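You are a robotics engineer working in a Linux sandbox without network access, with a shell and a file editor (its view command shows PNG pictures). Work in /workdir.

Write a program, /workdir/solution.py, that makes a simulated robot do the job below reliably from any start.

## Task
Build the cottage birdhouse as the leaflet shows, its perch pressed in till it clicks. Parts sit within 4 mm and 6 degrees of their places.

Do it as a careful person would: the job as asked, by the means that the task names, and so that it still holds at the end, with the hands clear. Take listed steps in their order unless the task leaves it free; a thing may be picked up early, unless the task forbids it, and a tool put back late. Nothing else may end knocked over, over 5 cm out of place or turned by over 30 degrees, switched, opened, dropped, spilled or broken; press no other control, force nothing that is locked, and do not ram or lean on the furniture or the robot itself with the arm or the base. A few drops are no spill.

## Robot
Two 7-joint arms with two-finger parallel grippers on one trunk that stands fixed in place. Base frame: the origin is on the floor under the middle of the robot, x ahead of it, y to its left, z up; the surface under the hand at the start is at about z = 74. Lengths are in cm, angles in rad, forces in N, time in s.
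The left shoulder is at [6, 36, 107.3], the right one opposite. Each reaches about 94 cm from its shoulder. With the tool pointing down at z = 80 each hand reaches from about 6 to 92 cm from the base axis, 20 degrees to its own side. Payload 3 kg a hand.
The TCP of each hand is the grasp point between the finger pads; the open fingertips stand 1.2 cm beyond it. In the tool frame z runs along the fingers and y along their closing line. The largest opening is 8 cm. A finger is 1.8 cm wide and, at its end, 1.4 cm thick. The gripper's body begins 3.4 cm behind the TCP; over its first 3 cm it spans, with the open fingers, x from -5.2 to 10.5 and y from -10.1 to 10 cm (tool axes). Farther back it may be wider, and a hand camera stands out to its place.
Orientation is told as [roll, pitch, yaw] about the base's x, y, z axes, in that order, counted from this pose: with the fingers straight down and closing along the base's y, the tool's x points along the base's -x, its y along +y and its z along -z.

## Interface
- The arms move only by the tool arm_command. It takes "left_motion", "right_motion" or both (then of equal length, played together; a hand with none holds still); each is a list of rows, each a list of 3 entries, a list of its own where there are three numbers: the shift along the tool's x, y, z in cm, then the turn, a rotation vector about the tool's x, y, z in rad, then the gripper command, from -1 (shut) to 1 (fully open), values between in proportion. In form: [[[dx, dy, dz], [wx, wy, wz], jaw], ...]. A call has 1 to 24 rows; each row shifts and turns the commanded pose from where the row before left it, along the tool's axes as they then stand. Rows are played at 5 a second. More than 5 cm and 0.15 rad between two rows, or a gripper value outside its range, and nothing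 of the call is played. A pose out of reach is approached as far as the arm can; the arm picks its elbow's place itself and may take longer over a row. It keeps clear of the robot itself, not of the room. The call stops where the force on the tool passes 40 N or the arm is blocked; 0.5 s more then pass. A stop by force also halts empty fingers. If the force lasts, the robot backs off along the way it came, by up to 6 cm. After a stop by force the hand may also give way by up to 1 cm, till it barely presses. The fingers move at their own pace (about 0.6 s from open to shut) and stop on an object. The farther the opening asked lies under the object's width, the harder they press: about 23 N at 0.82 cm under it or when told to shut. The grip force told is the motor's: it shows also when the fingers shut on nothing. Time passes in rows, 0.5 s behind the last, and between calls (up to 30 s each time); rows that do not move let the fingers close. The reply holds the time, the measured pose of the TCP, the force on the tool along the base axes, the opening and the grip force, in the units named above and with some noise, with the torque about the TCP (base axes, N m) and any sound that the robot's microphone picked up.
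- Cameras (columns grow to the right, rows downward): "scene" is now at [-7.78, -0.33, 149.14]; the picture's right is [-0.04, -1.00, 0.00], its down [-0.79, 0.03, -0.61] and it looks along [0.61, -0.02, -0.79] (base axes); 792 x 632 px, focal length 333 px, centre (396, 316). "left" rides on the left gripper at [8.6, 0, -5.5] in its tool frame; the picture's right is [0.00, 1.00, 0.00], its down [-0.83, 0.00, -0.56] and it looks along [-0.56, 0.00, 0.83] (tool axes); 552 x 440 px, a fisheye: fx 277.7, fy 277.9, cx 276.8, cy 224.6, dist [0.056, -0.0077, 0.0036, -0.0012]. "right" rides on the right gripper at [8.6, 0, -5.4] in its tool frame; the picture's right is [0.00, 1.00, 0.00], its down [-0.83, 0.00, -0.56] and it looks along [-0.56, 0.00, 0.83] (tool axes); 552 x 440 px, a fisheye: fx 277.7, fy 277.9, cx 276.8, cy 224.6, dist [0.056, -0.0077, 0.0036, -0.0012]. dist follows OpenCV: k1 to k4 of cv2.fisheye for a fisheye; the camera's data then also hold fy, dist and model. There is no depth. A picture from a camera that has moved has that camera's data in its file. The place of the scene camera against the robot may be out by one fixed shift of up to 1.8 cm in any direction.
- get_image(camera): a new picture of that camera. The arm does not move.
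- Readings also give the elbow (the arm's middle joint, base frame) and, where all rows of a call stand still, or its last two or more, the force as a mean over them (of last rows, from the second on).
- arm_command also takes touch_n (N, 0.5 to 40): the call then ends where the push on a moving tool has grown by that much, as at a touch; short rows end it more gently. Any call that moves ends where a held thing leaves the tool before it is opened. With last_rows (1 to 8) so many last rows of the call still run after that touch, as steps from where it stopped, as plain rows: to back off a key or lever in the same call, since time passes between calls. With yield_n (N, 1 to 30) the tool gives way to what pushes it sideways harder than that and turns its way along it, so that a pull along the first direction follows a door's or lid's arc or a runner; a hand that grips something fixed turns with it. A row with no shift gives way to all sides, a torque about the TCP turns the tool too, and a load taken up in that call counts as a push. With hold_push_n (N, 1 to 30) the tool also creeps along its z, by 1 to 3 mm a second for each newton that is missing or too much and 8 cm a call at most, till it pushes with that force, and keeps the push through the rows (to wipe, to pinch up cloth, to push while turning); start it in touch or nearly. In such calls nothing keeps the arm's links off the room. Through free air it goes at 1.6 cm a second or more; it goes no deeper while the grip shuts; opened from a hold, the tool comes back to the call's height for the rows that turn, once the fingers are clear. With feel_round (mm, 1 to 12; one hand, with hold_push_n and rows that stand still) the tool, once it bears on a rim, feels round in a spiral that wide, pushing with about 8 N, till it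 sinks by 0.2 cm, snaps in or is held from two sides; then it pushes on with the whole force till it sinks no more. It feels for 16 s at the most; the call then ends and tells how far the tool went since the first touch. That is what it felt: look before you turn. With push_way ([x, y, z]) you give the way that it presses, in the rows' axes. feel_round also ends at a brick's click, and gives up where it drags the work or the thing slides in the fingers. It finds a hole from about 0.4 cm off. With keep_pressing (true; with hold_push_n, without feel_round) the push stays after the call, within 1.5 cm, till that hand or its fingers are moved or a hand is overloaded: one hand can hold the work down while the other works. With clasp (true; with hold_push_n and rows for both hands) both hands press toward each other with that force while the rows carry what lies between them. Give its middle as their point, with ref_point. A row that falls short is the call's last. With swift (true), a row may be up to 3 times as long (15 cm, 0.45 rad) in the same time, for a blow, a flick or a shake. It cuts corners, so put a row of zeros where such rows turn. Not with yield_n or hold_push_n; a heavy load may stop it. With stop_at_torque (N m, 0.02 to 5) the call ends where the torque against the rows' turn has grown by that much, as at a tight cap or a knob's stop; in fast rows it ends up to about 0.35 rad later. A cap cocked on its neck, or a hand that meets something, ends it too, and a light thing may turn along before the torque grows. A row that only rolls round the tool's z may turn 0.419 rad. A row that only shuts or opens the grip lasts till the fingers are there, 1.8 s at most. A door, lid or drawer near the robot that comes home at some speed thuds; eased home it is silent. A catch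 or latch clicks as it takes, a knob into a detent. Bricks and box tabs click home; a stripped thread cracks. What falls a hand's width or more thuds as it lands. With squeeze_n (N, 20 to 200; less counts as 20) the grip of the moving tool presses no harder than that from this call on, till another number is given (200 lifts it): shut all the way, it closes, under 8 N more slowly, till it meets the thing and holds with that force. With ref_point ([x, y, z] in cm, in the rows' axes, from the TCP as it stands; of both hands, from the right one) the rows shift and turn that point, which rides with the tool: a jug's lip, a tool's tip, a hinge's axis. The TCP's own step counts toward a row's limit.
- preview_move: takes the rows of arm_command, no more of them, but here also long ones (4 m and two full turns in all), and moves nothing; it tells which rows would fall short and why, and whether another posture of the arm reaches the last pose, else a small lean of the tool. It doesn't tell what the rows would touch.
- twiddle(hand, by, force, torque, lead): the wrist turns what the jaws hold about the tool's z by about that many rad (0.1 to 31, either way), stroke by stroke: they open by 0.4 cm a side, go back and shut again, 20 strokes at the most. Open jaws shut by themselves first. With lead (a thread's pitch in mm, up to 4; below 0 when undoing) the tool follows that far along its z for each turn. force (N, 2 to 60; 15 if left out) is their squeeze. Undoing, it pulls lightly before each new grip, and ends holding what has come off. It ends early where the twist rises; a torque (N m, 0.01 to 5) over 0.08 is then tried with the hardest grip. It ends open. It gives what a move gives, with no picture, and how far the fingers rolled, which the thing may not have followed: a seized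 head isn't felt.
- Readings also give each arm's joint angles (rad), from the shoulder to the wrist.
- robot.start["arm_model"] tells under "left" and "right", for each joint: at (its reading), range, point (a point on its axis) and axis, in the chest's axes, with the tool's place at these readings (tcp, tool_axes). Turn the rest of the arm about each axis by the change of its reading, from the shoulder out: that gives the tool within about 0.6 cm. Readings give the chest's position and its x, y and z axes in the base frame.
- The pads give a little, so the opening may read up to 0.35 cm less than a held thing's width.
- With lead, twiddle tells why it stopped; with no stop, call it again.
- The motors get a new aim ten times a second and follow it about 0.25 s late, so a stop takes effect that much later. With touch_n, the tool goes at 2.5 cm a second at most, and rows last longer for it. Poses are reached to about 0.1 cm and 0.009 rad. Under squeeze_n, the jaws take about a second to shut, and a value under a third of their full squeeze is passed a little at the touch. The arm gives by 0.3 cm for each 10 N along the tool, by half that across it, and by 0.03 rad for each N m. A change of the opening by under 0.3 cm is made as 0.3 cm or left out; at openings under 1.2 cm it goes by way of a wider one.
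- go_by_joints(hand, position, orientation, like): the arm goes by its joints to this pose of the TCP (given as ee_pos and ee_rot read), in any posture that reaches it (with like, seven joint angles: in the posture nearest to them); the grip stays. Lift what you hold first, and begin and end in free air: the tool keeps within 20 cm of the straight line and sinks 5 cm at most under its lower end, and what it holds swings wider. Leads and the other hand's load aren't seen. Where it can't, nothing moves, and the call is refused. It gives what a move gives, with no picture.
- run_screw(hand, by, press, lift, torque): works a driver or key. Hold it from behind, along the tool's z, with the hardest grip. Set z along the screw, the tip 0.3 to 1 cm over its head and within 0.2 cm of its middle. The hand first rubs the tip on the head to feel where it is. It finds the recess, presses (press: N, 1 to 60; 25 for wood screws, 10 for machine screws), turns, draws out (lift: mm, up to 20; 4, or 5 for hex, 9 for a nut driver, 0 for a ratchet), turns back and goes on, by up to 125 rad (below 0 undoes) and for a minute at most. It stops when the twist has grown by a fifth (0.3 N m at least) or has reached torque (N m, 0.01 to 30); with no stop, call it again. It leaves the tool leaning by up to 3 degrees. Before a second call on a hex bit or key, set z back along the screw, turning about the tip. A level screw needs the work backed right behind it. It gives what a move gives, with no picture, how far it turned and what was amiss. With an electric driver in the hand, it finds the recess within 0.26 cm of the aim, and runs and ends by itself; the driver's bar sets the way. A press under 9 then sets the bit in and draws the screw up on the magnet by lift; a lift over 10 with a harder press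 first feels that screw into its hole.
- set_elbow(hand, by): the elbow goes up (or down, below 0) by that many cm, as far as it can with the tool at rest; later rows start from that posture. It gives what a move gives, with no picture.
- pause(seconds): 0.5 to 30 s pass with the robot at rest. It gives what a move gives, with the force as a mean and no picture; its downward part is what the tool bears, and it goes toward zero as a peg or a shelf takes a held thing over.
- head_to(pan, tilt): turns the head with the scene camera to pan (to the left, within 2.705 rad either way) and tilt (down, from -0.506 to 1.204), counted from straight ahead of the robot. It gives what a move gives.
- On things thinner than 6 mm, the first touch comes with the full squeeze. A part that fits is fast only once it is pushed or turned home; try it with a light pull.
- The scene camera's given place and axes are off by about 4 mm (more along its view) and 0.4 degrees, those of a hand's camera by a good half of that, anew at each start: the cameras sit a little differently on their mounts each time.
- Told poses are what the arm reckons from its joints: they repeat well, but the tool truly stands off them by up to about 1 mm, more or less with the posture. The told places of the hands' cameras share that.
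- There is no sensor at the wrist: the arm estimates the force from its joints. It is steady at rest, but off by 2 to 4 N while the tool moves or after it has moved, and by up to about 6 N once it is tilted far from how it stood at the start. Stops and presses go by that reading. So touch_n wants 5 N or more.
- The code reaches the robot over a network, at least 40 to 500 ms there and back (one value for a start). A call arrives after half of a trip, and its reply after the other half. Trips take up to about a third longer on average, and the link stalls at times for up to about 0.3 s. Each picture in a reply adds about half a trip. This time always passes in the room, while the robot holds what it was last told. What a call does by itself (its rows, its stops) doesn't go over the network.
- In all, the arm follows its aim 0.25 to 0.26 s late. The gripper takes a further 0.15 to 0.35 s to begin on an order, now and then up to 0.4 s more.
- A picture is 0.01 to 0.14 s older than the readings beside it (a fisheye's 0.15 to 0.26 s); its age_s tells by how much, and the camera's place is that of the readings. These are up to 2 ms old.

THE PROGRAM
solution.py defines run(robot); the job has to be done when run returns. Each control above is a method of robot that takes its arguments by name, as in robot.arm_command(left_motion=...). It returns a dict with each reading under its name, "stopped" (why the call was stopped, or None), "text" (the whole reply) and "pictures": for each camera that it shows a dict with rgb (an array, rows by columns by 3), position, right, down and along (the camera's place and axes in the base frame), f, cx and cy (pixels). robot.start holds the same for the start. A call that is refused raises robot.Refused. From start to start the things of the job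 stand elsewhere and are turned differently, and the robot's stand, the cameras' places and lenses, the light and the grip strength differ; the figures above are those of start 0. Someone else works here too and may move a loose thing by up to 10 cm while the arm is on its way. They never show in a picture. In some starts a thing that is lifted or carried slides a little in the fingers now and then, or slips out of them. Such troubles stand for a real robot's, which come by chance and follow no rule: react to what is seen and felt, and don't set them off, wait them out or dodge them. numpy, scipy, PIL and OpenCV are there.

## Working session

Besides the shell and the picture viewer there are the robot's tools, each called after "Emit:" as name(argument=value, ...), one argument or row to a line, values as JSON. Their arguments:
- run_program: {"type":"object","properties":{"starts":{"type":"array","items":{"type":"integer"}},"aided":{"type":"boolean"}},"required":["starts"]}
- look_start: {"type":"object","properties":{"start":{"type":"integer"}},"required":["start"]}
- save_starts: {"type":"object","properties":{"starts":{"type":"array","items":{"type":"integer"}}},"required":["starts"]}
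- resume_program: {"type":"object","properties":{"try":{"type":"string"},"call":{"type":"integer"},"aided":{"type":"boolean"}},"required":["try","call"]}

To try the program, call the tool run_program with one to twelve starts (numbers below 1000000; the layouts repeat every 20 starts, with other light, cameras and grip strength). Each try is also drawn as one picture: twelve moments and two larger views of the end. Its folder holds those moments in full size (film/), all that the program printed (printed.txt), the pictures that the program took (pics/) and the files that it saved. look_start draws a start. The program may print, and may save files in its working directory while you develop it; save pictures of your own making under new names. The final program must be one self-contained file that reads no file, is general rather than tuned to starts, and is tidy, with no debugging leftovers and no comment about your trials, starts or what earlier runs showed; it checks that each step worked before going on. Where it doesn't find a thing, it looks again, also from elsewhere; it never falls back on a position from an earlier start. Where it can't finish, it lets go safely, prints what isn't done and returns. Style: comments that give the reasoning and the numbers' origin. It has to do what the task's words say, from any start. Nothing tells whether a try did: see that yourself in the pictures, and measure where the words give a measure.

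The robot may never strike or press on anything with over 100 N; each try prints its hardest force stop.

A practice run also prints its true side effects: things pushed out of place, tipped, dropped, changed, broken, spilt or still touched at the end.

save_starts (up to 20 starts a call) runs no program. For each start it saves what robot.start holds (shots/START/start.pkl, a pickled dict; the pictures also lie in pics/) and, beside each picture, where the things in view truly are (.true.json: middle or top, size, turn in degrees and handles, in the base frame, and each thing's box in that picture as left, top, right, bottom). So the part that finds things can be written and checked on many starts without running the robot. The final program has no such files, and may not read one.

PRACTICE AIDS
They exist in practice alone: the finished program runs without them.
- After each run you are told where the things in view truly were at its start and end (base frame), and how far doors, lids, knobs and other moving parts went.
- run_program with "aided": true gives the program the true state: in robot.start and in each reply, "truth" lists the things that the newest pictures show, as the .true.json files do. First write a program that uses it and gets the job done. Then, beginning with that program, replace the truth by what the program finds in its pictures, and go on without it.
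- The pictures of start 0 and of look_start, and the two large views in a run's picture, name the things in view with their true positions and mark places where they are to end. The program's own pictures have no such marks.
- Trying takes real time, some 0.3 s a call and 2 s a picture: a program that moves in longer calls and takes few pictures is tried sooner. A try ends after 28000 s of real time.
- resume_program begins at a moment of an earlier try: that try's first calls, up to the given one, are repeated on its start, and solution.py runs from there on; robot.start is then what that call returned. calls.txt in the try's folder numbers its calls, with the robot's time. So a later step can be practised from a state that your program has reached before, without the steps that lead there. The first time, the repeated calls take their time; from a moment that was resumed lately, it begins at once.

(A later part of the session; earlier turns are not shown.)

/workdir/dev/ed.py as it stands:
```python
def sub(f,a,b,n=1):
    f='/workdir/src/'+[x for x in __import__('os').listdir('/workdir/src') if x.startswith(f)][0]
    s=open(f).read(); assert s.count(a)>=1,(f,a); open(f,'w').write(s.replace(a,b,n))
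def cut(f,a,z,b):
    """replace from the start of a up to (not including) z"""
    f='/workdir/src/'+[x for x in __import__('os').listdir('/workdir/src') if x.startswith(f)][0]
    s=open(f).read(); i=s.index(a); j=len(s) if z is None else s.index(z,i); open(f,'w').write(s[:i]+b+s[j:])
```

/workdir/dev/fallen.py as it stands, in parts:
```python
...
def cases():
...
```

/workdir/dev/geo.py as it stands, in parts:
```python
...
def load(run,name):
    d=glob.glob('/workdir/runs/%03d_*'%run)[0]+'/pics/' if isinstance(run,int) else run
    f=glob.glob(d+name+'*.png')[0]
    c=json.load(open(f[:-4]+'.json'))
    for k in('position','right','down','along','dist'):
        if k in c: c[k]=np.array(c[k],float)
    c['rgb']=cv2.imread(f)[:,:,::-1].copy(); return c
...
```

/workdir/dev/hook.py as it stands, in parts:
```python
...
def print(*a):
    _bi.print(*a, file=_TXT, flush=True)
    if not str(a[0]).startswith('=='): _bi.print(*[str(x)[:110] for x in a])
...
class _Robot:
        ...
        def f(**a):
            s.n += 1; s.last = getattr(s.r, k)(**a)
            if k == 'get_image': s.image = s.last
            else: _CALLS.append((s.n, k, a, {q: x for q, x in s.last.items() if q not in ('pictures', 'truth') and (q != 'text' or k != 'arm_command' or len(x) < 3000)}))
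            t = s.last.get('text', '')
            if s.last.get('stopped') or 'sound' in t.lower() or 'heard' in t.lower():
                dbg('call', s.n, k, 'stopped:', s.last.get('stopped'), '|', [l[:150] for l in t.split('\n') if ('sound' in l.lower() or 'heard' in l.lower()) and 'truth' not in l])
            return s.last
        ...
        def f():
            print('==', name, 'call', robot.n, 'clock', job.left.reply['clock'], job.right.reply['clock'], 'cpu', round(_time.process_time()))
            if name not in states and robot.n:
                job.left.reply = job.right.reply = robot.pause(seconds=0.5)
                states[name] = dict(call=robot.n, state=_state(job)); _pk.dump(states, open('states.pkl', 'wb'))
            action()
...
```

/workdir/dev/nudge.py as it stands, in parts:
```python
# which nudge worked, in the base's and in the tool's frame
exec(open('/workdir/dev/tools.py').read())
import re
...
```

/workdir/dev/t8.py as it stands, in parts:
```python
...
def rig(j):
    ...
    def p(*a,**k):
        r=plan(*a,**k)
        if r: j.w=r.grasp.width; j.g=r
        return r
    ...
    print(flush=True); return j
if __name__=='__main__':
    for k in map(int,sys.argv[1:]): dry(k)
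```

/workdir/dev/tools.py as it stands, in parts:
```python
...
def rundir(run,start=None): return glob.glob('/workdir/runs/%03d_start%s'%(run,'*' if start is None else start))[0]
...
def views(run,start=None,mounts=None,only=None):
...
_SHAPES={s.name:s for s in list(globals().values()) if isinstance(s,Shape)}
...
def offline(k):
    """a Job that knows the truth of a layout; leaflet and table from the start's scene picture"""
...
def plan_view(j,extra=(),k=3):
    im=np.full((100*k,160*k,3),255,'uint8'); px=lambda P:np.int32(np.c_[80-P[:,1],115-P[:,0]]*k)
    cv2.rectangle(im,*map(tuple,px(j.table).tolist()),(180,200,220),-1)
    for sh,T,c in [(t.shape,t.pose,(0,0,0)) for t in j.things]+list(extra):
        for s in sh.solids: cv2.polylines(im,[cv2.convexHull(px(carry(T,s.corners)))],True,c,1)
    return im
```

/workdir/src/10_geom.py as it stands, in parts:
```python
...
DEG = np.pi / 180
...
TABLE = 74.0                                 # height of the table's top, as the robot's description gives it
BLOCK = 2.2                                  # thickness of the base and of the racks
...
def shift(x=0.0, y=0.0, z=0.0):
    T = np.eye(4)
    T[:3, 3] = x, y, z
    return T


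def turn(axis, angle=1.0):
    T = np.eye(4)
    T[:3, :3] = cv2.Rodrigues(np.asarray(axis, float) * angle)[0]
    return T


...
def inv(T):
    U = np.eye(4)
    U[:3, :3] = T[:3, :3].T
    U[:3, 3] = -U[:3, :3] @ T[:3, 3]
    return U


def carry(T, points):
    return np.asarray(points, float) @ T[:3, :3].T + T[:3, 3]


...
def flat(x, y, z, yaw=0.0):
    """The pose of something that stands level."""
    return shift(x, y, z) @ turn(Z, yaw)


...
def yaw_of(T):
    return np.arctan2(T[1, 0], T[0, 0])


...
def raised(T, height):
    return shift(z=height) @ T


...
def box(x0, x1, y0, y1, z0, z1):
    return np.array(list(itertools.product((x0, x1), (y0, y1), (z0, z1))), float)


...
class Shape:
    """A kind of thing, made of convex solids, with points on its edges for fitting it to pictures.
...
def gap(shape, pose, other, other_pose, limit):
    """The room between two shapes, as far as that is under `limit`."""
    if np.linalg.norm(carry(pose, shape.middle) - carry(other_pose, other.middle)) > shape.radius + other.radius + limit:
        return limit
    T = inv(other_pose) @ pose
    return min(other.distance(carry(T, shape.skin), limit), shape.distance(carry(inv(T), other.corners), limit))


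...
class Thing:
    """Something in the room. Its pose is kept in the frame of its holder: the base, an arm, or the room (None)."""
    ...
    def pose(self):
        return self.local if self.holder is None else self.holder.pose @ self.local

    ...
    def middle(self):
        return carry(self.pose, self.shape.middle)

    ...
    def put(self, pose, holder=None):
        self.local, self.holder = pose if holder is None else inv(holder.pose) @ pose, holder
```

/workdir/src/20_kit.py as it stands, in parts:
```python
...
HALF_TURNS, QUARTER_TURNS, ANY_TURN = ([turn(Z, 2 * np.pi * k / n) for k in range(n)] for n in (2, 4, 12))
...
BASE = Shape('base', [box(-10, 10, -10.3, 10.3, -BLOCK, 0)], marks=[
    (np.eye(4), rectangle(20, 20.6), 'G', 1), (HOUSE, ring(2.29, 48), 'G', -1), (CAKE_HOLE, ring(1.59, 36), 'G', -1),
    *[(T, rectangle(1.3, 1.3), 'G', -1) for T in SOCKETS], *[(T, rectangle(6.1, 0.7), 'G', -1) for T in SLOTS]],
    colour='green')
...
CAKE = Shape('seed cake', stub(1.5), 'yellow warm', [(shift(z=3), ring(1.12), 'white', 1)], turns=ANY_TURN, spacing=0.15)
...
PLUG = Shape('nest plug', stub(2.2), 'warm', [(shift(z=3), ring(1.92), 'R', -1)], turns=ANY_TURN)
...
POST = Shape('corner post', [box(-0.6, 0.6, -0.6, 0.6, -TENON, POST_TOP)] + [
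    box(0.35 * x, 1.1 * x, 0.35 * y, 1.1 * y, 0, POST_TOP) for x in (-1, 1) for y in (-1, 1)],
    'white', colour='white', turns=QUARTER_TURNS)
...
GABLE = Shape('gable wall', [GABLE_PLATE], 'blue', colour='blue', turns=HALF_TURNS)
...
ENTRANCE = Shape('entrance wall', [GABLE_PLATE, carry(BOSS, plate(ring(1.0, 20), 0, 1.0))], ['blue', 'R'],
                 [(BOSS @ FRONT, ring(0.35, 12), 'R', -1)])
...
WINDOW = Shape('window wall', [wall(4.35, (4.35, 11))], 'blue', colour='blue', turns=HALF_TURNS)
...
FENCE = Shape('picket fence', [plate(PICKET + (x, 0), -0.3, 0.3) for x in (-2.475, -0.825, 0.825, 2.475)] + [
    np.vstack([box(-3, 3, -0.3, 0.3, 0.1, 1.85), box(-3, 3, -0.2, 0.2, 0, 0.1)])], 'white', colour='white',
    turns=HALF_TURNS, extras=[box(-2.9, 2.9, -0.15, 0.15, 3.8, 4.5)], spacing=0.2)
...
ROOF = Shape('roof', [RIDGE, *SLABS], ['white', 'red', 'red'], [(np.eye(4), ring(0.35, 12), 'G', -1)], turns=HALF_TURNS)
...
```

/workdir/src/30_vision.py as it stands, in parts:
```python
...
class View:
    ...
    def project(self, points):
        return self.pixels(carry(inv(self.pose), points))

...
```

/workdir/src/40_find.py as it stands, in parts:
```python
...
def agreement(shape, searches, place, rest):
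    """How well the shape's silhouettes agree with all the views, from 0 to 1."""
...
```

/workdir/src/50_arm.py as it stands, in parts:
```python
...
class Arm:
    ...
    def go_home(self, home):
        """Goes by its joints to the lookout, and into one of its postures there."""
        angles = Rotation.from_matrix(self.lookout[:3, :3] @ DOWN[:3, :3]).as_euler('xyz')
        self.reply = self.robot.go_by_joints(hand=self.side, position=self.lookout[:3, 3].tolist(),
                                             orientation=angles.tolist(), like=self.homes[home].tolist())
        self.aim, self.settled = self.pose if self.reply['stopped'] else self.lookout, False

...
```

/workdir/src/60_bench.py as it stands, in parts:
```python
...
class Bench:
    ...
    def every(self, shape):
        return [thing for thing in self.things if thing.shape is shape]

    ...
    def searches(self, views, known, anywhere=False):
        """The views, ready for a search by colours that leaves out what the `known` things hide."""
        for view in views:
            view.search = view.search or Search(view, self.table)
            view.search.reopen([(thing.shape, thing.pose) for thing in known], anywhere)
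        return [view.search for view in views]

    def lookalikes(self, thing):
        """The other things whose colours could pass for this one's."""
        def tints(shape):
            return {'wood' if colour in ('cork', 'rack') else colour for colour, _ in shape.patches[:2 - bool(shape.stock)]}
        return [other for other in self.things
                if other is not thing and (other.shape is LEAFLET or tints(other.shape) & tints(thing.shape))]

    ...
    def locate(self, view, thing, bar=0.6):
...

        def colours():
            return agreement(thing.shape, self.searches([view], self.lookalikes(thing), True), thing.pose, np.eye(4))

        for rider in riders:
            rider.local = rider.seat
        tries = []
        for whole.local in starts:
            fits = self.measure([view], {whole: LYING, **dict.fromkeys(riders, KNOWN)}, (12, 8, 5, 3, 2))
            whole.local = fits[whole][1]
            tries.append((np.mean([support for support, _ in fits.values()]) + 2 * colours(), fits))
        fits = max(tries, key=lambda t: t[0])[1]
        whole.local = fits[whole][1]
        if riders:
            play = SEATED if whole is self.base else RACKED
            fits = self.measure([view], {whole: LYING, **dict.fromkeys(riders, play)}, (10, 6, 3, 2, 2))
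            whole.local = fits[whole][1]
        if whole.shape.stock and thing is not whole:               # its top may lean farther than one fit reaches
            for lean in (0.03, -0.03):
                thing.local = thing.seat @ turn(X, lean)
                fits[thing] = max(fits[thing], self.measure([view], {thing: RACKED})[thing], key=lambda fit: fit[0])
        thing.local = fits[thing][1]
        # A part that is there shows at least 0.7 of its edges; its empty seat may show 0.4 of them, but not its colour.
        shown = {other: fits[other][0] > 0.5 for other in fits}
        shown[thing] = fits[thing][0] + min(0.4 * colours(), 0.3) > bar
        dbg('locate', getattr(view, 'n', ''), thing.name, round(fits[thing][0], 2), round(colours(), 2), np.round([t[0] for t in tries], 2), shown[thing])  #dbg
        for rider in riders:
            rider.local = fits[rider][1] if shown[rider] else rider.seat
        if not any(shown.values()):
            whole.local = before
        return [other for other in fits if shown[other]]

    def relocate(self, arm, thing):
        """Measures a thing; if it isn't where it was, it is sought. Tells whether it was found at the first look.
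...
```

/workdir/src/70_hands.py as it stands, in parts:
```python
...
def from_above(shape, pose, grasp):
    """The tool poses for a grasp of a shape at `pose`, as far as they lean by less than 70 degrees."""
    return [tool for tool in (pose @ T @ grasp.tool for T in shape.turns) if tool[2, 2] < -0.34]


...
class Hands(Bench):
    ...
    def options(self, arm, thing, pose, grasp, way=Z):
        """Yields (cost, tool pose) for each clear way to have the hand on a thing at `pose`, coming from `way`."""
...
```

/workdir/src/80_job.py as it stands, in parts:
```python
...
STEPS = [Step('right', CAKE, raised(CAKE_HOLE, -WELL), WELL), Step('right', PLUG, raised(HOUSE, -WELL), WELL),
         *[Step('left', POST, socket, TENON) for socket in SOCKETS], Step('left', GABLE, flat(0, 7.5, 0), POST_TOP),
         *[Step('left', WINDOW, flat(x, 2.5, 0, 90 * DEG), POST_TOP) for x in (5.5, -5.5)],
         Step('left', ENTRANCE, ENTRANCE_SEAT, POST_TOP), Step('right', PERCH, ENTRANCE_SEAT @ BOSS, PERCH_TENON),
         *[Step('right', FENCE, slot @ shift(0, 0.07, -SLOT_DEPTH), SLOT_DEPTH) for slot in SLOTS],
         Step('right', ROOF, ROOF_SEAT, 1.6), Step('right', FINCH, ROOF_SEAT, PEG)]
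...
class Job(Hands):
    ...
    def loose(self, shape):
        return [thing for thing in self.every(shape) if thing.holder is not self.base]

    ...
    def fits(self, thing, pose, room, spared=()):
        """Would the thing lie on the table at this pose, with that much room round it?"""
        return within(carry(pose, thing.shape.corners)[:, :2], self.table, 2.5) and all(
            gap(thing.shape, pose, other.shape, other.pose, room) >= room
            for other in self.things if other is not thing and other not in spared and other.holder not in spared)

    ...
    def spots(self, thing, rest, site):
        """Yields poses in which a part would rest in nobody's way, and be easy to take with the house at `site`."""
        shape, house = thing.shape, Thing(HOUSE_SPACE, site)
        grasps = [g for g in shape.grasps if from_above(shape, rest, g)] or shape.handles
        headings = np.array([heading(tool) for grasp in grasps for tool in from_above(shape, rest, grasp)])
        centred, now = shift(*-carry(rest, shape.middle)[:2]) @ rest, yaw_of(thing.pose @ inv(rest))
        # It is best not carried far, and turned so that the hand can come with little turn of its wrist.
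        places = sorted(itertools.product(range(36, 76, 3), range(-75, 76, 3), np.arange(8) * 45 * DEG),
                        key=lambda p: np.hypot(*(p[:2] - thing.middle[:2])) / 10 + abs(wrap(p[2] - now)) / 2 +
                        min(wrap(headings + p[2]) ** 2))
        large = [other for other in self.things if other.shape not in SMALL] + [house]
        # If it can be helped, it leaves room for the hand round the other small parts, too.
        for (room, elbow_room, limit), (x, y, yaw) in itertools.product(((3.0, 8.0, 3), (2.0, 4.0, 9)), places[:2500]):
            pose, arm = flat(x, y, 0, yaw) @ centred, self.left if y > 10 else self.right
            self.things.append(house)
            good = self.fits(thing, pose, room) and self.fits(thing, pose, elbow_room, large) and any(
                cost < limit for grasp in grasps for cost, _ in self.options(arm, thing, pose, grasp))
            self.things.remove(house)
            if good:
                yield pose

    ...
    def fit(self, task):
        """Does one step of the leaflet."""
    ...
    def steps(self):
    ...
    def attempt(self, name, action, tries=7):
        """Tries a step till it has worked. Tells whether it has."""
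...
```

```bash
cd /workdir && python3 - <<'E'
exec(open('dev/ed.py').read())
sub('60',"""        def colours():
            return agreement(thing.shape, self.searches([view], self.lookalikes(thing), True), thing.pose, np.eye(4))
""","""        def colours(thing):
            return agreement(thing.shape, self.searches([view], self.lookalikes(thing), True), thing.pose, np.eye(4))
""")
sub('60',"+ 2 * colours(), fits))","+ 2 * colours(whole), fits))")
sub('60',"min(0.4 * colours(), 0.3)","min(0.4 * colours(thing), 0.3)")
sub('60',"round(colours(), 2)","round(colours(thing), 2)")
sub('60',"""        if not any(shown.values()):
            whole.local = before
""","""        if not any(shown.values()):
            whole.local = before
        elif whole.shape.turns is ANY_TURN:                        # the turn of a round thing can't be seen
            whole.local = whole.local @ turn(Z, -yaw_of(inv(before) @ whole.local))
""")
E
cat > dev/t18.py <<'E'
# dry run from the state at a logged view
exec(open('/workdir/dev/t8.py').read().split("if __name__")[0])
def dry_at(run,s,n):
    j=offline(s); st=pickle.load(open(rundir(run,s)+'/views.pkl','rb'))[n]['state']
    j.things=[Thing(_SHAPES[n],T) for n,T,_ in st['things']]
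    for t,(_,_,h),T in zip(j.things,st['things'],st['seats']): t.holder=None if h is None else j.things[h]; t.seat=T
    j.base=j.every(BASE)[0]; j.table=st['extra']['table']; j.least=9; rig(j); return j
E
cat > /tmp/d.py <<'E'
exec(open('/workdir/dev/t18.py').read())
j=dry_at(33,236,52); p=[t for t in j.every(POST) if not t.holder][0]; print(p.pose.round(2))
for arm in j.arms:
    print(arm.side,[(round(g.tool[2,3]),round(g.tool[2,2],1),[round(c,1) for c,_ in j.options(arm,p,p.pose,g)]) for g in POST.handles if from_above(POST,p.pose,g)])
S=list(itertools.islice(j.spots(p,POST.rests[0],j.base.pose),8)); print([(T[:2,3].round().tolist(),round(yaw_of(T)/DEG)) for T in S])
for g in POST.handles:
    if from_above(POST,p.pose,g) and from_above(POST,S[0],g): print(g.tool[:3,2:].T.round(1).tolist(),[[round(c,1) for c,_ in j.options(j.left,p,T,g)] for T in S])
cv2.imwrite('view/a.png',plan_view(j,k=4))
E
python3 /tmp/d.py; grep -n "def levelled" -B1 -A22 src/10_geom.py src/20_kit.py src/40_find.py | cut -d- -f3- | head -60
```

```text
[[-0.2  -0.    0.98 68.26]
 [-0.98  0.   -0.2  24.7 ]
 [-0.   -1.   -0.   75.07]
 [ 0.    0.    0.    1.  ]]
left [(8, np.float64(0.7), []), (9, np.float64(-0.0), [np.float64(0.7)]), (9, np.float64(-0.7), []), (9, np.float64(-0.7), []), (9, np.float64(-0.0), [np.float64(2.4)]), (5, np.float64(0.7), []), (6, np.float64(-0.0), [np.float64(0.6)]), (7, np.float64(-0.7), []), (7, np.float64(-0.7), []), (6, np.float64(-0.0), [np.float64(2.3)]), (1, np.float64(0.7), []), (2, np.float64(-0.0), []), (3, np.float64(-0.7), []), (2, np.float64(-0.0), []), (1, np.float64(0.7), [])]
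right [(8, np.float64(0.7), []), (9, np.float64(-0.0), []), (9, np.float64(-0.7), []), (9, np.float64(-0.7), []), (9, np.float64(-0.0), []), (5, np.float64(0.7), []), (6, np.float64(-0.0), []), (7, np.float64(-0.7), []), (7, np.float64(-0.7), []), (6, np.float64(-0.0), []), (1, np.float64(0.7), []), (2, np.float64(-0.0), []), (3, np.float64(-0.7), []), (2, np.float64(-0.0), []), (1, np.float64(0.7), [])]
[([72.0, 24.0], -90), ([75.0, 24.0], -90), ([72.0, 21.0], -90), ([72.0, 27.0], -90), ([75.0, 21.0], -90), ([75.0, 27.0], -90), ([69.0, 24.0], -90), ([69.0, 21.0], -90)]
[[0.7, 0.0, -0.7], [-0.5, 0.0, 9.1]] [[np.float64(4.5), np.float64(3.1)], [np.float64(3.4), np.float64(1.6)], [np.float64(4.6), np.float64(3.0)], [np.float64(4.5), np.float64(3.1)], [np.float64(6.5), np.float64(3.7), np.float64(1.4)], [np.float64(6.6), np.float64(3.2)], [], [np.float64(4.7)]]
[[-0.7, 0.0, -0.7], [0.5, 0.0, 9.1]] [[np.float64(2.7), np.float64(2.0)], [np.float64(1.2), np.float64(0.7)], [np.float64(2.7), np.float64(1.9)], [np.float64(2.7), np.float64(2.0)], [np.float64(1.2), np.float64(0.8)], [np.float64(1.1), np.float64(0.7), np.float64(6.1)], [], [np.float64(2.1)]]
[[0.7, 0.0, -0.7], [-0.5, 0.0, 6.5]] [[np.float64(3.2)], [np.float64(1.7)], [np.float64(3.1)], [np.float64(3.9)], [np.float64(4.1), np.float64(1.5)], [], [], [np.float64(7.6)]]
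[[-0.7, 0.0, -0.7], [0.5, 0.0, 6.5]] [[np.float64(2.7), np.float64(2.0)], [np.float64(1.2), np.float64(0.8)], [np.float64(2.7), np.float64(2.0)], [np.float64(3.4), np.float64(2.1)], [np.float64(1.2), np.float64(0.9)], [np.float64(0.7)], [], []]
[[-0.7, 0.0, -0.7], [0.5, 0.0, 2.5]] [[np.float64(2.1)], [np.float64(0.9)], [np.float64(2.8), np.float64(4.1)], [np.float64(2.1)], [np.float64(2.2), np.float64(3.0)], [np.float64(0.8)], [], []]

src/10_geom.py:281:def levelled(shape, pose):
    """The nearest pose in which the shape lies on the table, the base or a rack. If that is 5 mm off or more, it leans
    on something, and the pose is left as it is."""
    poses = [flat(*pose[:2, 3], height, yaw_of(pose @ inv(rest @ T))) @ rest @ T
             for rest in shape.rests + shape.falls for T in shape.turns for height in (0, BLOCK)]
    errors = [np.abs(carry(T - pose, shape.corners)).max() for T in poses]
    return poses[np.argmin(errors)] if min(errors) < 0.5 else pose


def leans(shape, pose):
    return levelled(shape, pose) is pose


# A way to hold a thing: the tool's pose in its frame, its width there, the opening to come with, how much worse it is.
Grasp = collections.namedtuple('Grasp', 'tool width opening cost', defaults=(0,))


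class Thing:
    """Something in the room. Its pose is kept in the frame of its holder: the base, an arm, or the room (None)."""

    def __init__(self, shape, local, holder=None):
        self.shape, self.name, self.local, self.holder = shape, shape.name, local, holder
        self.seat = local                    # where it belongs in its holder
```

View /workdir/view/a.png

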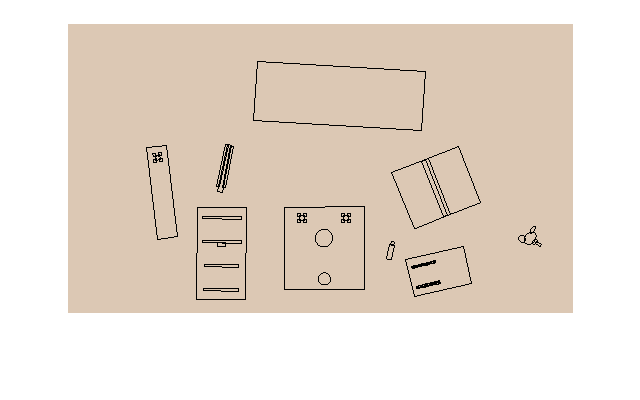

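```bash
cd /workdir && python3 - <<'E'
exec(open('dev/ed.py').read())
sub('80',"""        grasps = [g for g in shape.grasps if from_above(shape, rest, g)] or shape.handles
""","""        # What counts there is a grip for the job, or else one that can tip it onto the side on which it was laid out.
        tipping = [g for g in shape.handles if from_above(shape, shape.rests[0], g)]
        grasps = next(filter(None, ([g for g in kind if from_above(shape, rest, g)]
                                    for kind in (shape.grasps, tipping, shape.handles))))
""")
E
cat > /tmp/d.py <<'E'
exec(open('/workdir/dev/t18.py').read())
def dbg(*a):
    if a[0]=='plan': print(*a)
j=dry_at(33,236,52); t=time.time(); print(j.attempt('post',lambda:j.fit(STEPS[4]),2),time.time()-t)
E
python3 /tmp/d.py; grep -n "rests\|falls\|handles" src/10_geom.py
cat > /tmp/w.py <<'E'
exec(open('/workdir/dev/tools.py').read())
V=views(33,231); ims=[]
for v in V:
    st=v.log['state']
    if not st: continue
    a=st['arms'][v.side=='right']
    n=a['load'] is not None and st['things'][a['load']][0]
    if n and 'wall' in n: print(v.n,n)
sc=cv2.imread('/workdir/runs/033_start231/pics/'+sorted(os.listdir('/workdir/runs/033_start231/pics'))[0].replace('.json','.png'))
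E
python3 /tmp/w.py | tr '\n' ';'
```

```text
plan corner post left 1.1 0 [74.144 23.516 75.815] -11 0
plan corner post left 2.7 0 [61.83 48.   75.63] 0 -90
plan corner post left 0.8 0 [66.  48.  84.3] 0 -90
True 5.465631008148193
222:        self.rests = [self.resting(np.eye(4))]                     # how it lies on the table, but for place and yaw
223:        self.falls = []                      # and how else it may lie after a fall
225:        self.grasps, self.handles, self.stock = [], [], []
285:             for rest in shape.rests + shape.falls for T in shape.turns for height in (0, BLOCK)]
46 gable wall;47 gable wall;50 window wall;51 window wall;54 window wall;55 window wall;58 entrance wall;59 entrance wall;
```

```bash
cd /workdir && cat > /tmp/w.py <<'E'
exec(open('/workdir/dev/fallen.py').read())
C=cases(); ims=[]
for i,(s,sh,vs,t) in enumerate(C):
    if 'wall' in sh.name:
        v=vs[0]; uv=v.project(np.array(t['centre'])); x,y=np.clip(uv.astype(int),[100,100],[452,340])
        im=cv2.resize(v.rgb[y-100:y+100,x-100:x+100,::-1].astype('uint8'),(240,240)); cv2.putText(im,f"{i} {sh.name[:4]} {t['tilt']}",(2,12),0,.45,(0,255,255),1); ims.append(im)
ims+=[ims[0]*0]*(-len(ims)%5)
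cv2.imwrite('/workdir/view/a.png',np.vstack([np.hstack(ims[k:k+5]) for k in range(0,len(ims),5)]))
E
cat dev/fallen.py | head -20; python3 /tmp/w.py; grep -h "wall.*slipped" runs/0{2,3}*/log.txt | wc -l;  grep -l "wall.*slipped" runs/0{2,3}*/log.txt | tr '\n' ' '; grep -h "slipped" runs/0{26,27,28,29,30,33}*/log.txt | sed 's/.*: the//' | sort | uniq -c; ls -d runs/0{26,27,28,29,30,33}* | wc -l
```

```text
import sys; sys.path.insert(0,'/workdir/dev')
from tools import *
def cases():
    out=[]
    for s in (102,107,110,117,122,123):
        V=views(26,s); cur=None
        for l in open(rundir(26,s)+'/log.txt'):
            if '. fell' in l: cur=[s,None,[]]; out.append(cur)
            if '. shot' in l: w=l.split(None,3); cur[1]=w[3].strip(); cur[2].append(V[int(w[2])])
    res=[]
    for s,name,vs in out:
        if not vs: continue
        v=vs[0]; key=name.split()[0 if 'wall' in name else -1]
        T=[t for u in vs for t in u.log['truth'] if key in t['name']]
        if not T: continue
        t=min(T,key=lambda t:np.linalg.norm(v.project(np.array(t['centre']))-v.centre)); res.append((s,_SH[name],vs,t))
    return res
import tools; _SH=tools._SHAPES
0
      3  base has slipped out of the fingers
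      4  corner post has slipped out of the fingers
      3  finch has slipped out of the fingers
      2  picket fence has slipped out of the fingers
      2  roof has slipped out of the fingers
49
```

View /workdir/view/a.png

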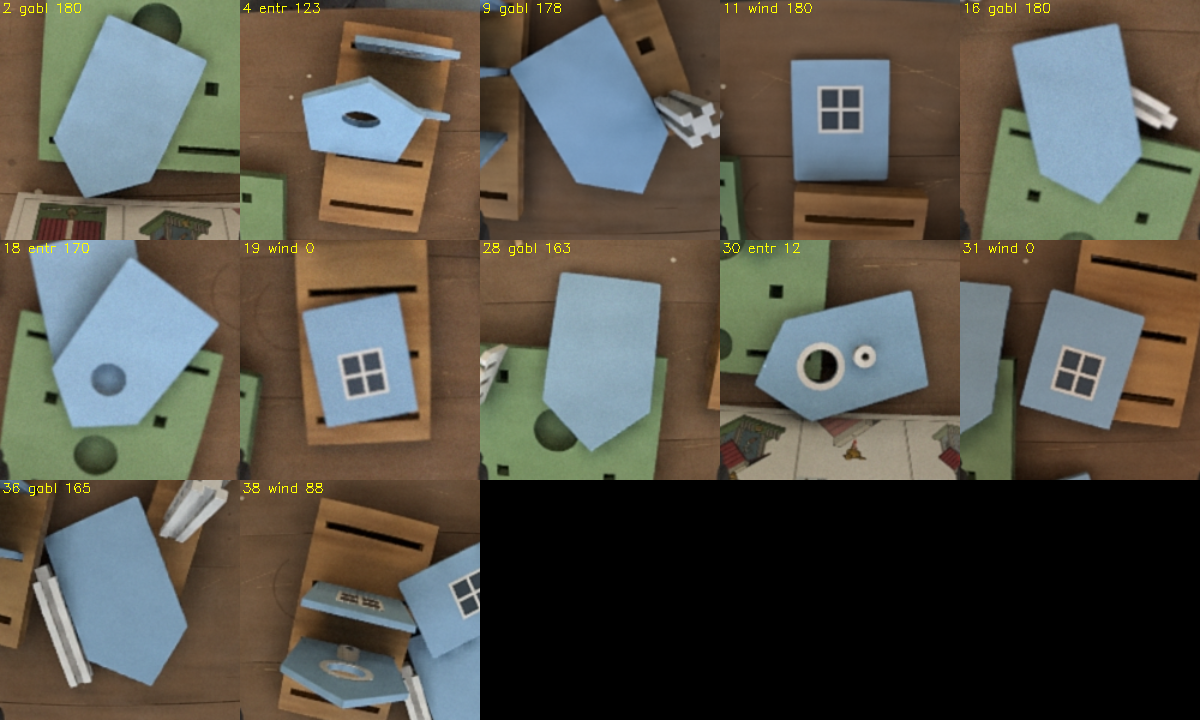

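```bash
cd /workdir && cat > /tmp/s.py <<'E'
import glob,pickle,re,numpy as np
for d in sorted(glob.glob('/workdir/runs/0[1-9]*_start*')):
    try: L=open(d+'/log.txt').read().split('\n')
    except: continue
    for i,l in enumerate(L):
        if 'has slipped' in l:
            w=[k for k in range(i) if '. width' in L[k]]; w=w[-1] if w else 0
            st=[x for x in L[w:i] if 'left the tool' in x]
            nx=[x for x in L[i:i+6] if '. seek' in x]
            print(d[-12:],l.split(': the ')[1].split(' has')[0],'lines',i-w,re.sub(r'.*call (\d+).*row (\d+).*\|',r'\1 row \2',st[0]) if st else '-', re.sub(r'array|.*\] (?=[\d.]+ [\d.]+ \()| +',' ',nx[0]) if nx else '')
E
python3 /tmp/s.py
```

```text
Traceback (most recent call last):
  File "/tmp/s.py", line 10, in <module>
    print(d[-12:],l.split(': the ')[1].split(' has')[0],'lines',i-w,re.sub(r'.*call (\d+).*row (\d+).*\|',r'\1 row \2',st[0]) if st else '-', re.sub(r'array|.*\] (?=[\d.]+ [\d.]+ \()| +',' ',nx[0]) if nx else '')
                  ~~~~~~~~~~~~~~~~~^^^
IndexError: list index out of range
```

```bash
cd /workdir && sed -i "s/if 'has slipped' in l:/if 'has slipped' in l and ': the ' in l:/" /tmp/s.py && python3 /tmp/s.py
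```

```text
025_start123 picket fence lines 2 529 row 8 [] 
028_start107 roof lines 2 595 row 6 ['heard: thud']  0.93 0.95 ( ([ 68.9, -23.6, 79.1]),  ([0., 0., 1.]), True)
028_start122 picket fence lines 2 584 row 12 ['heard: thud']  0.95 0.94 ( ([ 36.6, -17.9, 76.8]),  ([ 0., -0., 1.]), True)
029_start201 base lines 2 53 row 8 ['heard: thud']  1.0 0.97 ( ([52.8, -8.1, 75. ]),  ([-0., 0., 1.]), True)
029_start206 corner post lines 2 195 row 15 ['heard: thud']  0.95 0.88 ( ([61.3, -0.8, 82. ]),  ([ 0., -0., 1.]), True)
029_start208 finch lines 2 630 row 8 []  0.83 0.94 ( ([ 54.7, -24.3, 74.9]),  ([0., 1., 0.]), True)
029_start213 finch lines 2 156 row 11 []  0.92 0.95 ( ([ 49.2, -21.2, 74.9]),  ([0., 1., 0.]), True)
029_start213 corner post lines 2 410 row 6 []  0.93 0.94 ( ([60.5, 0.1, 79.3]),  ([-0.89, -0. , 0.45]), False)
030_start201 picket fence lines 2 461 row 13 []  0.99 0.95 ( ([ 35.3, -24.9, 74.3]),  ([ 0., -1., 0.]), True)
030_start204 roof lines 2 536 row 7 ['heard: thud']  0.94 0.93 ( ([ 71.1, -19.4, 79. ]),  ([ 0., -0., 1.]), True)
030_start227 finch lines 2 54 row 8 []  0.89 0.94 ( ([50.2, 3.4, 75. ]),  ([0., 1., 0.]), True)
033_start236 corner post lines 2 255 row 4 []  0.98 0.88 ( ([70. , 39.9, 80.8]),  ([-0., -0., 1.]), False)
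033_start236 corner post lines 2 286 row 6 ['heard: thud']  0.83 0.94 ( ([72.9, 23.8, 75.1]),  ([-0., -1., -0.]), True)
033_start239 base lines 2 56 row 2 []  1.0 0.97 ( ([64.2, -2.5, 75.1]),  ([0., 0., 1.]), True)
033_start242 base lines 2 58 row 6 []  1.0 0.96 ( ([51.6, -5.4, 75.1]),  ([0., 0., 1.]), True)
```

```bash
cd /workdir && python3 dev/t17.py post 33 | awk '$3>3 || /mean|sd/'; python3 dev/t17.py fence 33 | awk '$3>2 || /mean|sd/'; grep -n "slid\|^==" runs/033_start235/log.txt | sed -n '4,16p' | cut -c1-120; awk '/== corner post/{c++} c>=1 && c<=4' runs/033_start235/log.txt | grep " fit \| left \|==" | cut -c1-150 | awk 'NR>0' | grep -B30 -m1 "corner post 2" | head -12
```

```text
235 42 6 l [-0.15 -0.02  0.12] cam/side [0.15 0.02] fit [-0.08 -0.01 -0.02] true [-0.24  0.09  0.05]
235 50 20 l [-0.23  0.03  0.18] cam/side [ 0.23 -0.03] fit [-0.02  0.01  0.01] true [-0.29  0.03  0.14]
mean [ 0.02 -0.01  0.   -0.02  0.01 -0.04  0.01 -0.01 -0.06  0.   -0.02]
sd [0.07 0.05 0.06 0.07 0.05 0.04 0.02 0.02 0.1  0.05 0.07]
232 74 5 r [-0.04 -0.01 -0.01] cam/side [ 0.01 -0.04] fit [-0.1   0.01 -0.01] true [-0.18 -0.03 -0.04]
233 72 3 r [ 0.05  0.21 -0.08] cam/side [-0.21  0.05] fit [-0.11  0.   -0.02] true [-0.19 -0.06 -0.09]
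234 75 10 r [-0.04 -0.22 -0.09] cam/side [ 0.22 -0.03] fit [-0.    0.05  0.  ] true [-0.34 -0.06  0.03]
237 74 5 r [-0.08  0.04 -0.09] cam/side [-0.04 -0.08] fit [-0.12  0.01 -0.01] true [-0.17  0.04 -0.1 ]
241 72 3 r [-0.11  0.1  -0.06] cam/side [-0.1  -0.11] fit [-0.    0.    0.01] true [ 0.22 -0.    0.5 ]
mean [-0.02  0.06 -0.02 -0.06 -0.02 -0.11  0.01 -0.02 -0.11  0.01 -0.01]
sd [0.04 0.09 0.05 0.09 0.04 0.04 0.01 0.02 0.1  0.04 0.13]
43:== nest plug call 198 clock 335.5 404.3 cpu 65
56:== corner post 1 call 227 clock 405.9 454.8 cpu 67
72:== corner post 2 call 254 clock 503.6 461.9 cpu 70
102:== corner post 3 call 299 clock 572.6 505.3 cpu 75
152:   . slid [0.7  0.71 0.56] [-0.32  0.01  0.19] [ 0.    0.01 -0.  ]
175:== corner post 4 call 399 clock 702.8 574.4 cpu 87
191:== gable wall call 427 clock 754.4 704.7 cpu 90
198:   . slid [0.64 0.81 0.68] [-0.08  0.    0.07] [ 0. -0. -0.]
210:== window wall 1 call 458 clock 814.9 756.5 cpu 93
228:== window wall 2 call 490 clock 878.4 817.0 cpu 97
246:== entrance wall call 522 clock 943.6 880.7 cpu 100
267:== perch call 558 clock 1012.3 945.9 cpu 103
288:== picket fence 1 call 606 clock 1097.2 1098.3 cpu 106
== corner post 1 call 227 clock 405.9 454.8 cpu 67
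   . plan corner post left 0.9 0 [50.471 45.411 85.2  ] -11 -90
   . fit 37 | rack of the posts 0.95 0.34 -0.16 -0.03 r 0 0 4
   . fit 37 | rack of the posts 0.97 0.11 -0.17 -0.03 r 0 0 -15
   . fit 37 | rack of the posts 1.00 0.02 -0.00 -0.01 r 0 0 0 | corner post 0.99 0.01 -0.00 -0.00 r 0 0 -1
   . fit 38 | corner post 0.88 -0.02 -0.00 0.01 r 1 -3 -1 | base 1.00 0.00 0.00 -0.06 r 0 0 0
   . fit 39 | corner post 0.84 -0.02 -0.00 0.01 r 2 -4 0 | base 1.00 -0.00 -0.00 -0.04 r 0 0 0
   . left -0.11 [-0.4  0.7  0.9]
   . fit 40 | base 1.00 0.01 0.03 -0.06 r -1 2 1
   . fit 40 | base 1.00 -0.02 -0.01 -0.02 r 0 0 -1 | corner post 0.99 -0.02 0.03 -0.01 r 0 0 0 | seed cake 0.73 0.01 -0.03 0.01 r 0 0 0 | nest plug 1.
== corner post 2 call 254 clock 503.6 461.9 cpu 70
```

```bash
cd /workdir && cat > dev/t19.py <<'E'
# dry run in which each part (but the walls) has first been dropped at a random place
exec(open('/workdir/dev/t8.py').read().split("if __name__")[0])
def drop(j,task,rng):
    th=j.loose(task.shape)[0]; src=th.middle; sh=th.shape
    for _ in range(999):
        c=src+rng.choice([0,0,rng.uniform(),1])*(j.base.middle-src); R=sh.rests+sh.falls; i=rng.integers(len(R)); rest=R[i]
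        h=BLOCK*(rng.uniform()<.15 and sh is not ROOF)
        T=flat(*(c[:2]+rng.normal(0,8,2)),h,rng.uniform(-3.2,3.2))@shift(*-carry(rest,sh.middle)[:2])@rest
        under=[t for t in j.things if (t is j.base or t.shape.stock) and gap(sh,raised(T,-.3),t.shape,t.pose,1)<0]
        if h and not (under and gap(Shape('p',[box(-.1,.1,-.1,.1,-.1,.1)]),shift(*carry(T,sh.middle)[:2],TABLE+1),under[0].shape,under[0].pose,1)<0): continue
        if j.fits(th,T,.1,under if h else ()) and all(gap(sh,T,t.shape,t.pose,.1)>=.1 for t in j.things if t is not th and t not in under): th.put(T); th.origin=T; return th,i,h
def fuzz(k):
    rng=np.random.default_rng(k); j=offline(k%20); j.least=9; rig(j); res=[]
    with contextlib.redirect_stdout(io.StringIO()):
        for (name,act),task in zip(j.steps()[1:-1],[None]+STEPS):
            d=task and task.shape not in (GABLE,WINDOW,ENTRANCE) and drop(j,task,rng)
            if d: th=d[0]; snap=[(t.name,t.local,None if t.holder is None else j.things.index(t.holder)) for t in j.things]; seats=[t.seat for t in j.things]; m=th.middle
            t0=time.time()
            with contextlib.redirect_stdout(io.StringIO()) as out: ok=j.attempt(name,act,3)
            if d and (not ok or time.time()-t0>60):
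                res.append(f'{k} {name} rest{d[1]} h{d[2]:.0f} {m[:2].round()} {time.time()-t0:.0f}s '+('ok ' if ok else '')+out.getvalue().split('\n')[0].split(': ')[-1][-30:])
                pickle.dump((snap,seats,j.table),open(f'/tmp/fz_{k}_{name.replace(" ","")}.pkl','wb'))
            if not ok:
                if not d: res.append(f'{k} {name} FAIL'); break
                for a in j.arms: a.load=None; a.go_home(0)
                th.holder,th.local,th.seat=j.base,task.seat,task.seat
    print(f'{k}:',*res,sep='\n  ',flush=True)
def load_fz(f):
    k=int(f.split('_')[1]); snap,seats,table=pickle.load(open(f,'rb')); j=offline(k%20)
    j.things=[Thing(_SHAPES[n],T) for n,T,_ in snap]
    for t,(_,_,h),T in zip(j.things,snap,seats): t.holder=None if h is None else j.things[h]; t.seat=T
    j.base=j.every(BASE)[0]; j.least=9; rig(j); return j
if __name__=='__main__':
    for k in map(int,sys.argv[1:]): fuzz(k)
E
(timeout 560 python3 dev/t19.py 0 1 2 3 4 5 6 7 8 9 > /tmp/a.txt 2>&1 & timeout 560 python3 dev/t19.py 10 11 12 13 14 15 16 17 18 19 > /tmp/b.txt 2>&1; wait); cat /tmp/a.txt /tmp/b.txt
```

```text
0:
  0 nest plug rest2 h0 [ 57. -34.] 2s s no way to take the nest plug
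  0 picket fence 1 rest2 h0 [37.  2.] 0s o way to take the picket fence
  0 picket fence 2 rest1 h0 [35.  8.] 4s o way to take the picket fence
1:
  1 seed cake rest1 h0 [ 43. -62.] 5s s no way to take the seed cake
  1 nest plug rest2 h0 [ 39. -56.] 9s s no way to take the nest plug
2:
  2 nest plug rest2 h0 [ 47. -30.] 14s s no way to take the nest plug
3:
  3 picket fence 1 rest2 h0 [ 58. -22.] 0s o way to take the picket fence
4:
  4 seed cake rest1 h0 [ 58. -14.] 7s s no way to take the seed cake
  4 nest plug rest1 h0 [ 41. -37.] 6s s no way to take the nest plug
  4 picket fence 1 rest2 h0 [ 38. -11.] 0s o way to take the picket fence
  4 picket fence 2 rest2 h0 [ 38. -13.] 0s o way to take the picket fence
5:
  5 seed cake rest2 h0 [ 78. -45.] 16s s no way to take the seed cake
  5 nest plug rest2 h0 [ 42. -58.] 9s s no way to take the nest plug
  5 picket fence 1 rest2 h0 [ 55. -17.] 0s o way to take the picket fence
  5 picket fence 2 rest1 h0 [69. -7.] 5s o way to take the picket fence
6:
  6 seed cake rest1 h0 [ 44. -52.] 7s s no way to take the seed cake
  6 picket fence 1 rest2 h2 [53. -9.] 0s o way to take the picket fence
7:
  7 seed cake rest2 h0 [ 66. -13.] 50s s no way to take the seed cake
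  7 nest plug rest2 h0 [ 63. -34.] 9s s no way to take the nest plug
8:
  8 nest plug rest2 h0 [ 47. -19.] 18s s no way to take the nest plug
  8 corner post 2 rest0 h0 [54. 30.] 5s no way to take the corner post
  8 picket fence 1 rest2 h0 [ 38. -13.] 0s o way to take the picket fence
  8 finch rest2 h0 [ 53. -17.] 3s re is no way to take the finch
9:
  9 seed cake rest2 h0 [ 46. -52.] 11s s no way to take the seed cake
  9 nest plug rest2 h0 [ 57. -47.] 14s s no way to take the nest plug
  9 picket fence 1 rest1 h0 [ 70. -21.] 6s o way to take the picket fence
  9 picket fence 2 rest2 h0 [ 44. -31.] 0s o way to take the picket fence
10:
  10 nest plug rest2 h0 [ 57. -58.] 10s s no way to take the nest plug
  10 picket fence 1 rest0 h0 [ 51. -29.] 5s o way to take the picket fence
  10 picket fence 2 rest2 h0 [ 39. -11.] 0s o way to take the picket fence
11:
  11 picket fence 1 rest2 h0 [ 46. -29.] 0s o way to take the picket fence
  11 picket fence 2 rest2 h0 [ 44. -56.] 0s o way to take the picket fence
12:
  12 seed cake rest2 h0 [59. 16.] 40s s no way to take the seed cake
  12 picket fence 2 rest0 h0 [ 58. -12.] 5s o way to take the picket fence
13:
  13 seed cake rest1 h0 [ 45. -60.] 6s s no way to take the seed cake
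  13 picket fence 1 rest2 h0 [ 49. -18.] 0s o way to take the picket fence
14:
  14 seed cake rest2 h0 [ 51. -25.] 10s s no way to take the seed cake
  14 nest plug rest2 h0 [ 42. -65.] 18s s no way to take the nest plug
  14 picket fence 1 rest2 h0 [ 41. -29.] 0s o way to take the picket fence
15:
  15 seed cake rest1 h0 [ 54. -46.] 7s s no way to take the seed cake
  15 picket fence 1 rest1 h0 [61. 15.] 4s o way to take the picket fence
  15 picket fence 2 rest2 h0 [ 50. -37.] 0s o way to take the picket fence
16:
  16 seed cake rest2 h0 [ 80. -50.] 16s s no way to take the seed cake
  16 nest plug rest1 h0 [ 41. -46.] 6s s no way to take the nest plug
  16 perch rest0 h0 [ 71. -22.] 4s re is no way to take the perch
  16 picket fence 1 rest0 h2 [46.  2.] 5s o way to take the picket fence
17:
  17 seed cake rest2 h0 [ 43. -54.] 11s s no way to take the seed cake
  17 nest plug rest2 h0 [ 67. -15.] 37s s no way to take the nest plug
  17 picket fence 2 rest2 h0 [ 36. -25.] 0s o way to take the picket fence
```

```bash
cd /workdir && cat > /tmp/d.py <<'E'
exec(open('/workdir/dev/t19.py').read().split("if __name__=='__main__':\n    for k in map(int,sys.argv[1:]): fuzz")[0])
def dbg(*a):
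    if a[0]=='plan': print('  ',*a)
for f in sys.argv[1:]:
    j=load_fz(f'/tmp/fz_{f}.pkl'); name=f.split('_')[1]; i=[n.replace(' ','') for n,_ in j.steps()].index(name)-2; task=STEPS[i]
    th=[t for t in j.loose(task.shape) if not t.holder][0]; print(f,th.middle.round(1),th.pose[2,:3].round(1))
    sa=j.set_aside
    def s2(t,site,sa=sa):
        print('   set aside',t.middle.round(1),t.pose[2,:3].round(1)); sa(t,site)
    j.set_aside=s2
    print(j.attempt(name,lambda:j.fit(task),1),th.middle.round(1),th.pose[2,:3].round(1))
E
python3 /tmp/d.py 1_seedcake 4_seedcake 2_nestplug 0_picketfence2 10_picketfence1; sed -n 205,232p src/10_geom.py; python3 - <<'E'
exec(open('/workdir/dev/tools.py').read())
for sh in (CAKE,PLUG,FENCE):
    print(sh.name,len(sh.handles))
    for r in sh.rests+sh.falls: print('  ',r[2,:3].round(1),[k for k,g in enumerate(sh.handles) if from_above(sh,r,g)])
print([(g.tool[:3,3].round(1).tolist(),g.tool[:3,2].round(1).tolist()) for g in CAKE.handles])
E
```

```text
1_seedcake [ 42.7 -62.1  75.5] [-1.  0.  0.]
   set aside [ 42.7 -62.1  75.5] [-1.  0.  0.]
   plan seed cake right 1.0 0 [ 42.859 -62.021  75.705] 14 0
   set aside [ 42.  -66.   75.5] [-1.  0. -0.]
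   plan seed cake right 1.0 0 [ 42.212 -66.     75.705] 0 0
   set aside [ 36.  -69.   75.5] [-1.  0. -0.]
   plan seed cake right 1.0 0 [ 36.212 -69.     75.705] 0 0
seedcake: there is no way to take the seed cake
False [ 36.  -69.   75.5] [-1.  0. -0.]
4_seedcake [ 58.3 -14.1  75.5] [-1.  0.  0.]
   set aside [ 58.3 -14.1  75.5] [-1.  0.  0.]
seedcake: there is no way to take the seed cake
False [ 58.3 -14.1  75.5] [-1.  0.  0.]
2_nestplug [ 47.3 -30.1  75.5] [-0.  0. -1.]
   set aside [ 47.3 -30.1  75.5] [-0.  0. -1.]
   plan nest plug right 1.5 0 [ 47.199 -29.901  75.712] 127 30
   set aside [ 42.  -30.   75.5] [ 0.  0. -1.]
   plan nest plug right 0.9 0 [ 42.184 -29.894  75.712] 30 30
   set aside [ 42.  -30.   75.5] [-0.  0. -1.]
   plan nest plug right 0.9 0 [ 42.184 -29.894  75.712] 30 30
nestplug: there is no way to take the nest plug
False [ 42.  -30.   75.5] [ 0.  0. -1.]
0_picketfence2 [35.4  7.7 74.3] [0. 1. 0.]
   set aside [35.4  7.7 74.3] [0. 1. 0.]
picketfence2: there is no way to take the picket fence
False [35.4  7.7 74.3] [0. 1. 0.]
10_picketfence1 [ 50.6 -29.2  76.8] [0. 0. 1.]
   set aside [ 50.6 -29.2  76.8] [0. 0. 1.]
picketfence1: there is no way to take the picket fence
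False [ 50.6 -29.2  76.8] [0. 0. 1.]


class Shape:
    """A kind of thing, made of convex solids, with points on its edges for fitting it to pictures.

    `tones` names, for all solids or for each, picture channels in which it is brighter than what lies round it.
    Each of the `marks` is a loop drawn on a face: (pose of that face, outline, channel, +1 if the inside is the
    brighter, else -1). `colour` is what it is sought by, `turns` leave it the same, `extras` are solids without edges.
    """

    def __init__(self, name, solids, tones=None, marks=(), colour=None, turns=(np.eye(4),), extras=(), spacing=0.25):
        self.name, self.turns = name, turns
        self.solids = [Solid(s) for s in (*solids, *extras)]
        self.corners = np.vstack([*solids, *extras])
        self.middle = (self.corners.min(axis=0) + self.corners.max(axis=0)) / 2
        self.radius = np.linalg.norm(self.corners - self.middle, axis=1).max()
        self.patches = [(colour, solids)]    # its colours, the hindmost first
        self.rests = [self.resting(np.eye(4))]                     # how it lies on the table, but for place and yaw
        self.falls = []                      # and how else it may lie after a fall
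        self.yaws = np.arange(0, 360 / len(turns), 15) * DEG
        self.grasps, self.handles, self.stock = [], [], []
        self.mistakes = []                   # turns that leave it so much the same that they pass from afar
        rows, channels = [], []
        for solid, tone in zip(self.solids, [tones] * len(solids) if isinstance(tones, str) else tones or ()):
            for a, b, n1, n2 in solid.edges():
                points = along(a, b, spacing)
                for other in self.solids:
                    if other is not solid:   # where two solids join there is no edge to see
seed cake 9
   [0. 0. 1.] [0, 4, 5, 6]
   [-1.  0.  0.] [2, 3, 4, 6, 7, 8]
   [-0.  0. -1.] [1, 2, 8]
nest plug 9
   [0. 0. 1.] [0, 4, 5, 6]
   [-1.  0.  0.] [2, 3, 4, 6, 7, 8]
   [-0.  0. -1.] [1, 2, 8]
picket fence 18
   [0. 0. 1.] [0, 1, 5, 6, 7, 13, 14, 15]
   [0. 1. 0.] [0, 1, 3, 4, 5, 7, 8, 9, 11, 12, 13, 15, 16, 17]
   [-1.  0.  0.] []
[([0.0, 0.0, 2.8], [0.0, 0.0, -1.0]), ([-0.0, 0.0, 1.2], [0.0, 0.0, 1.0]), ([-0.2, 0.0, 1.3], [0.7, 0.0, 0.7]), ([-0.3, 0.0, 1.5], [1.0, 0.0, -0.0]), ([-0.2, 0.0, 1.7], [0.7, 0.0, -0.7]), ([0.0, 0.0, 1.8], [0.0, 0.0, -1.0]), ([0.2, 0.0, 1.7], [-0.7, 0.0, -0.7]), ([0.3, 0.0, 1.5], [-1.0, 0.0, -0.0]), ([0.2, 0.0, 1.3], [-0.7, 0.0, 0.7])]
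```

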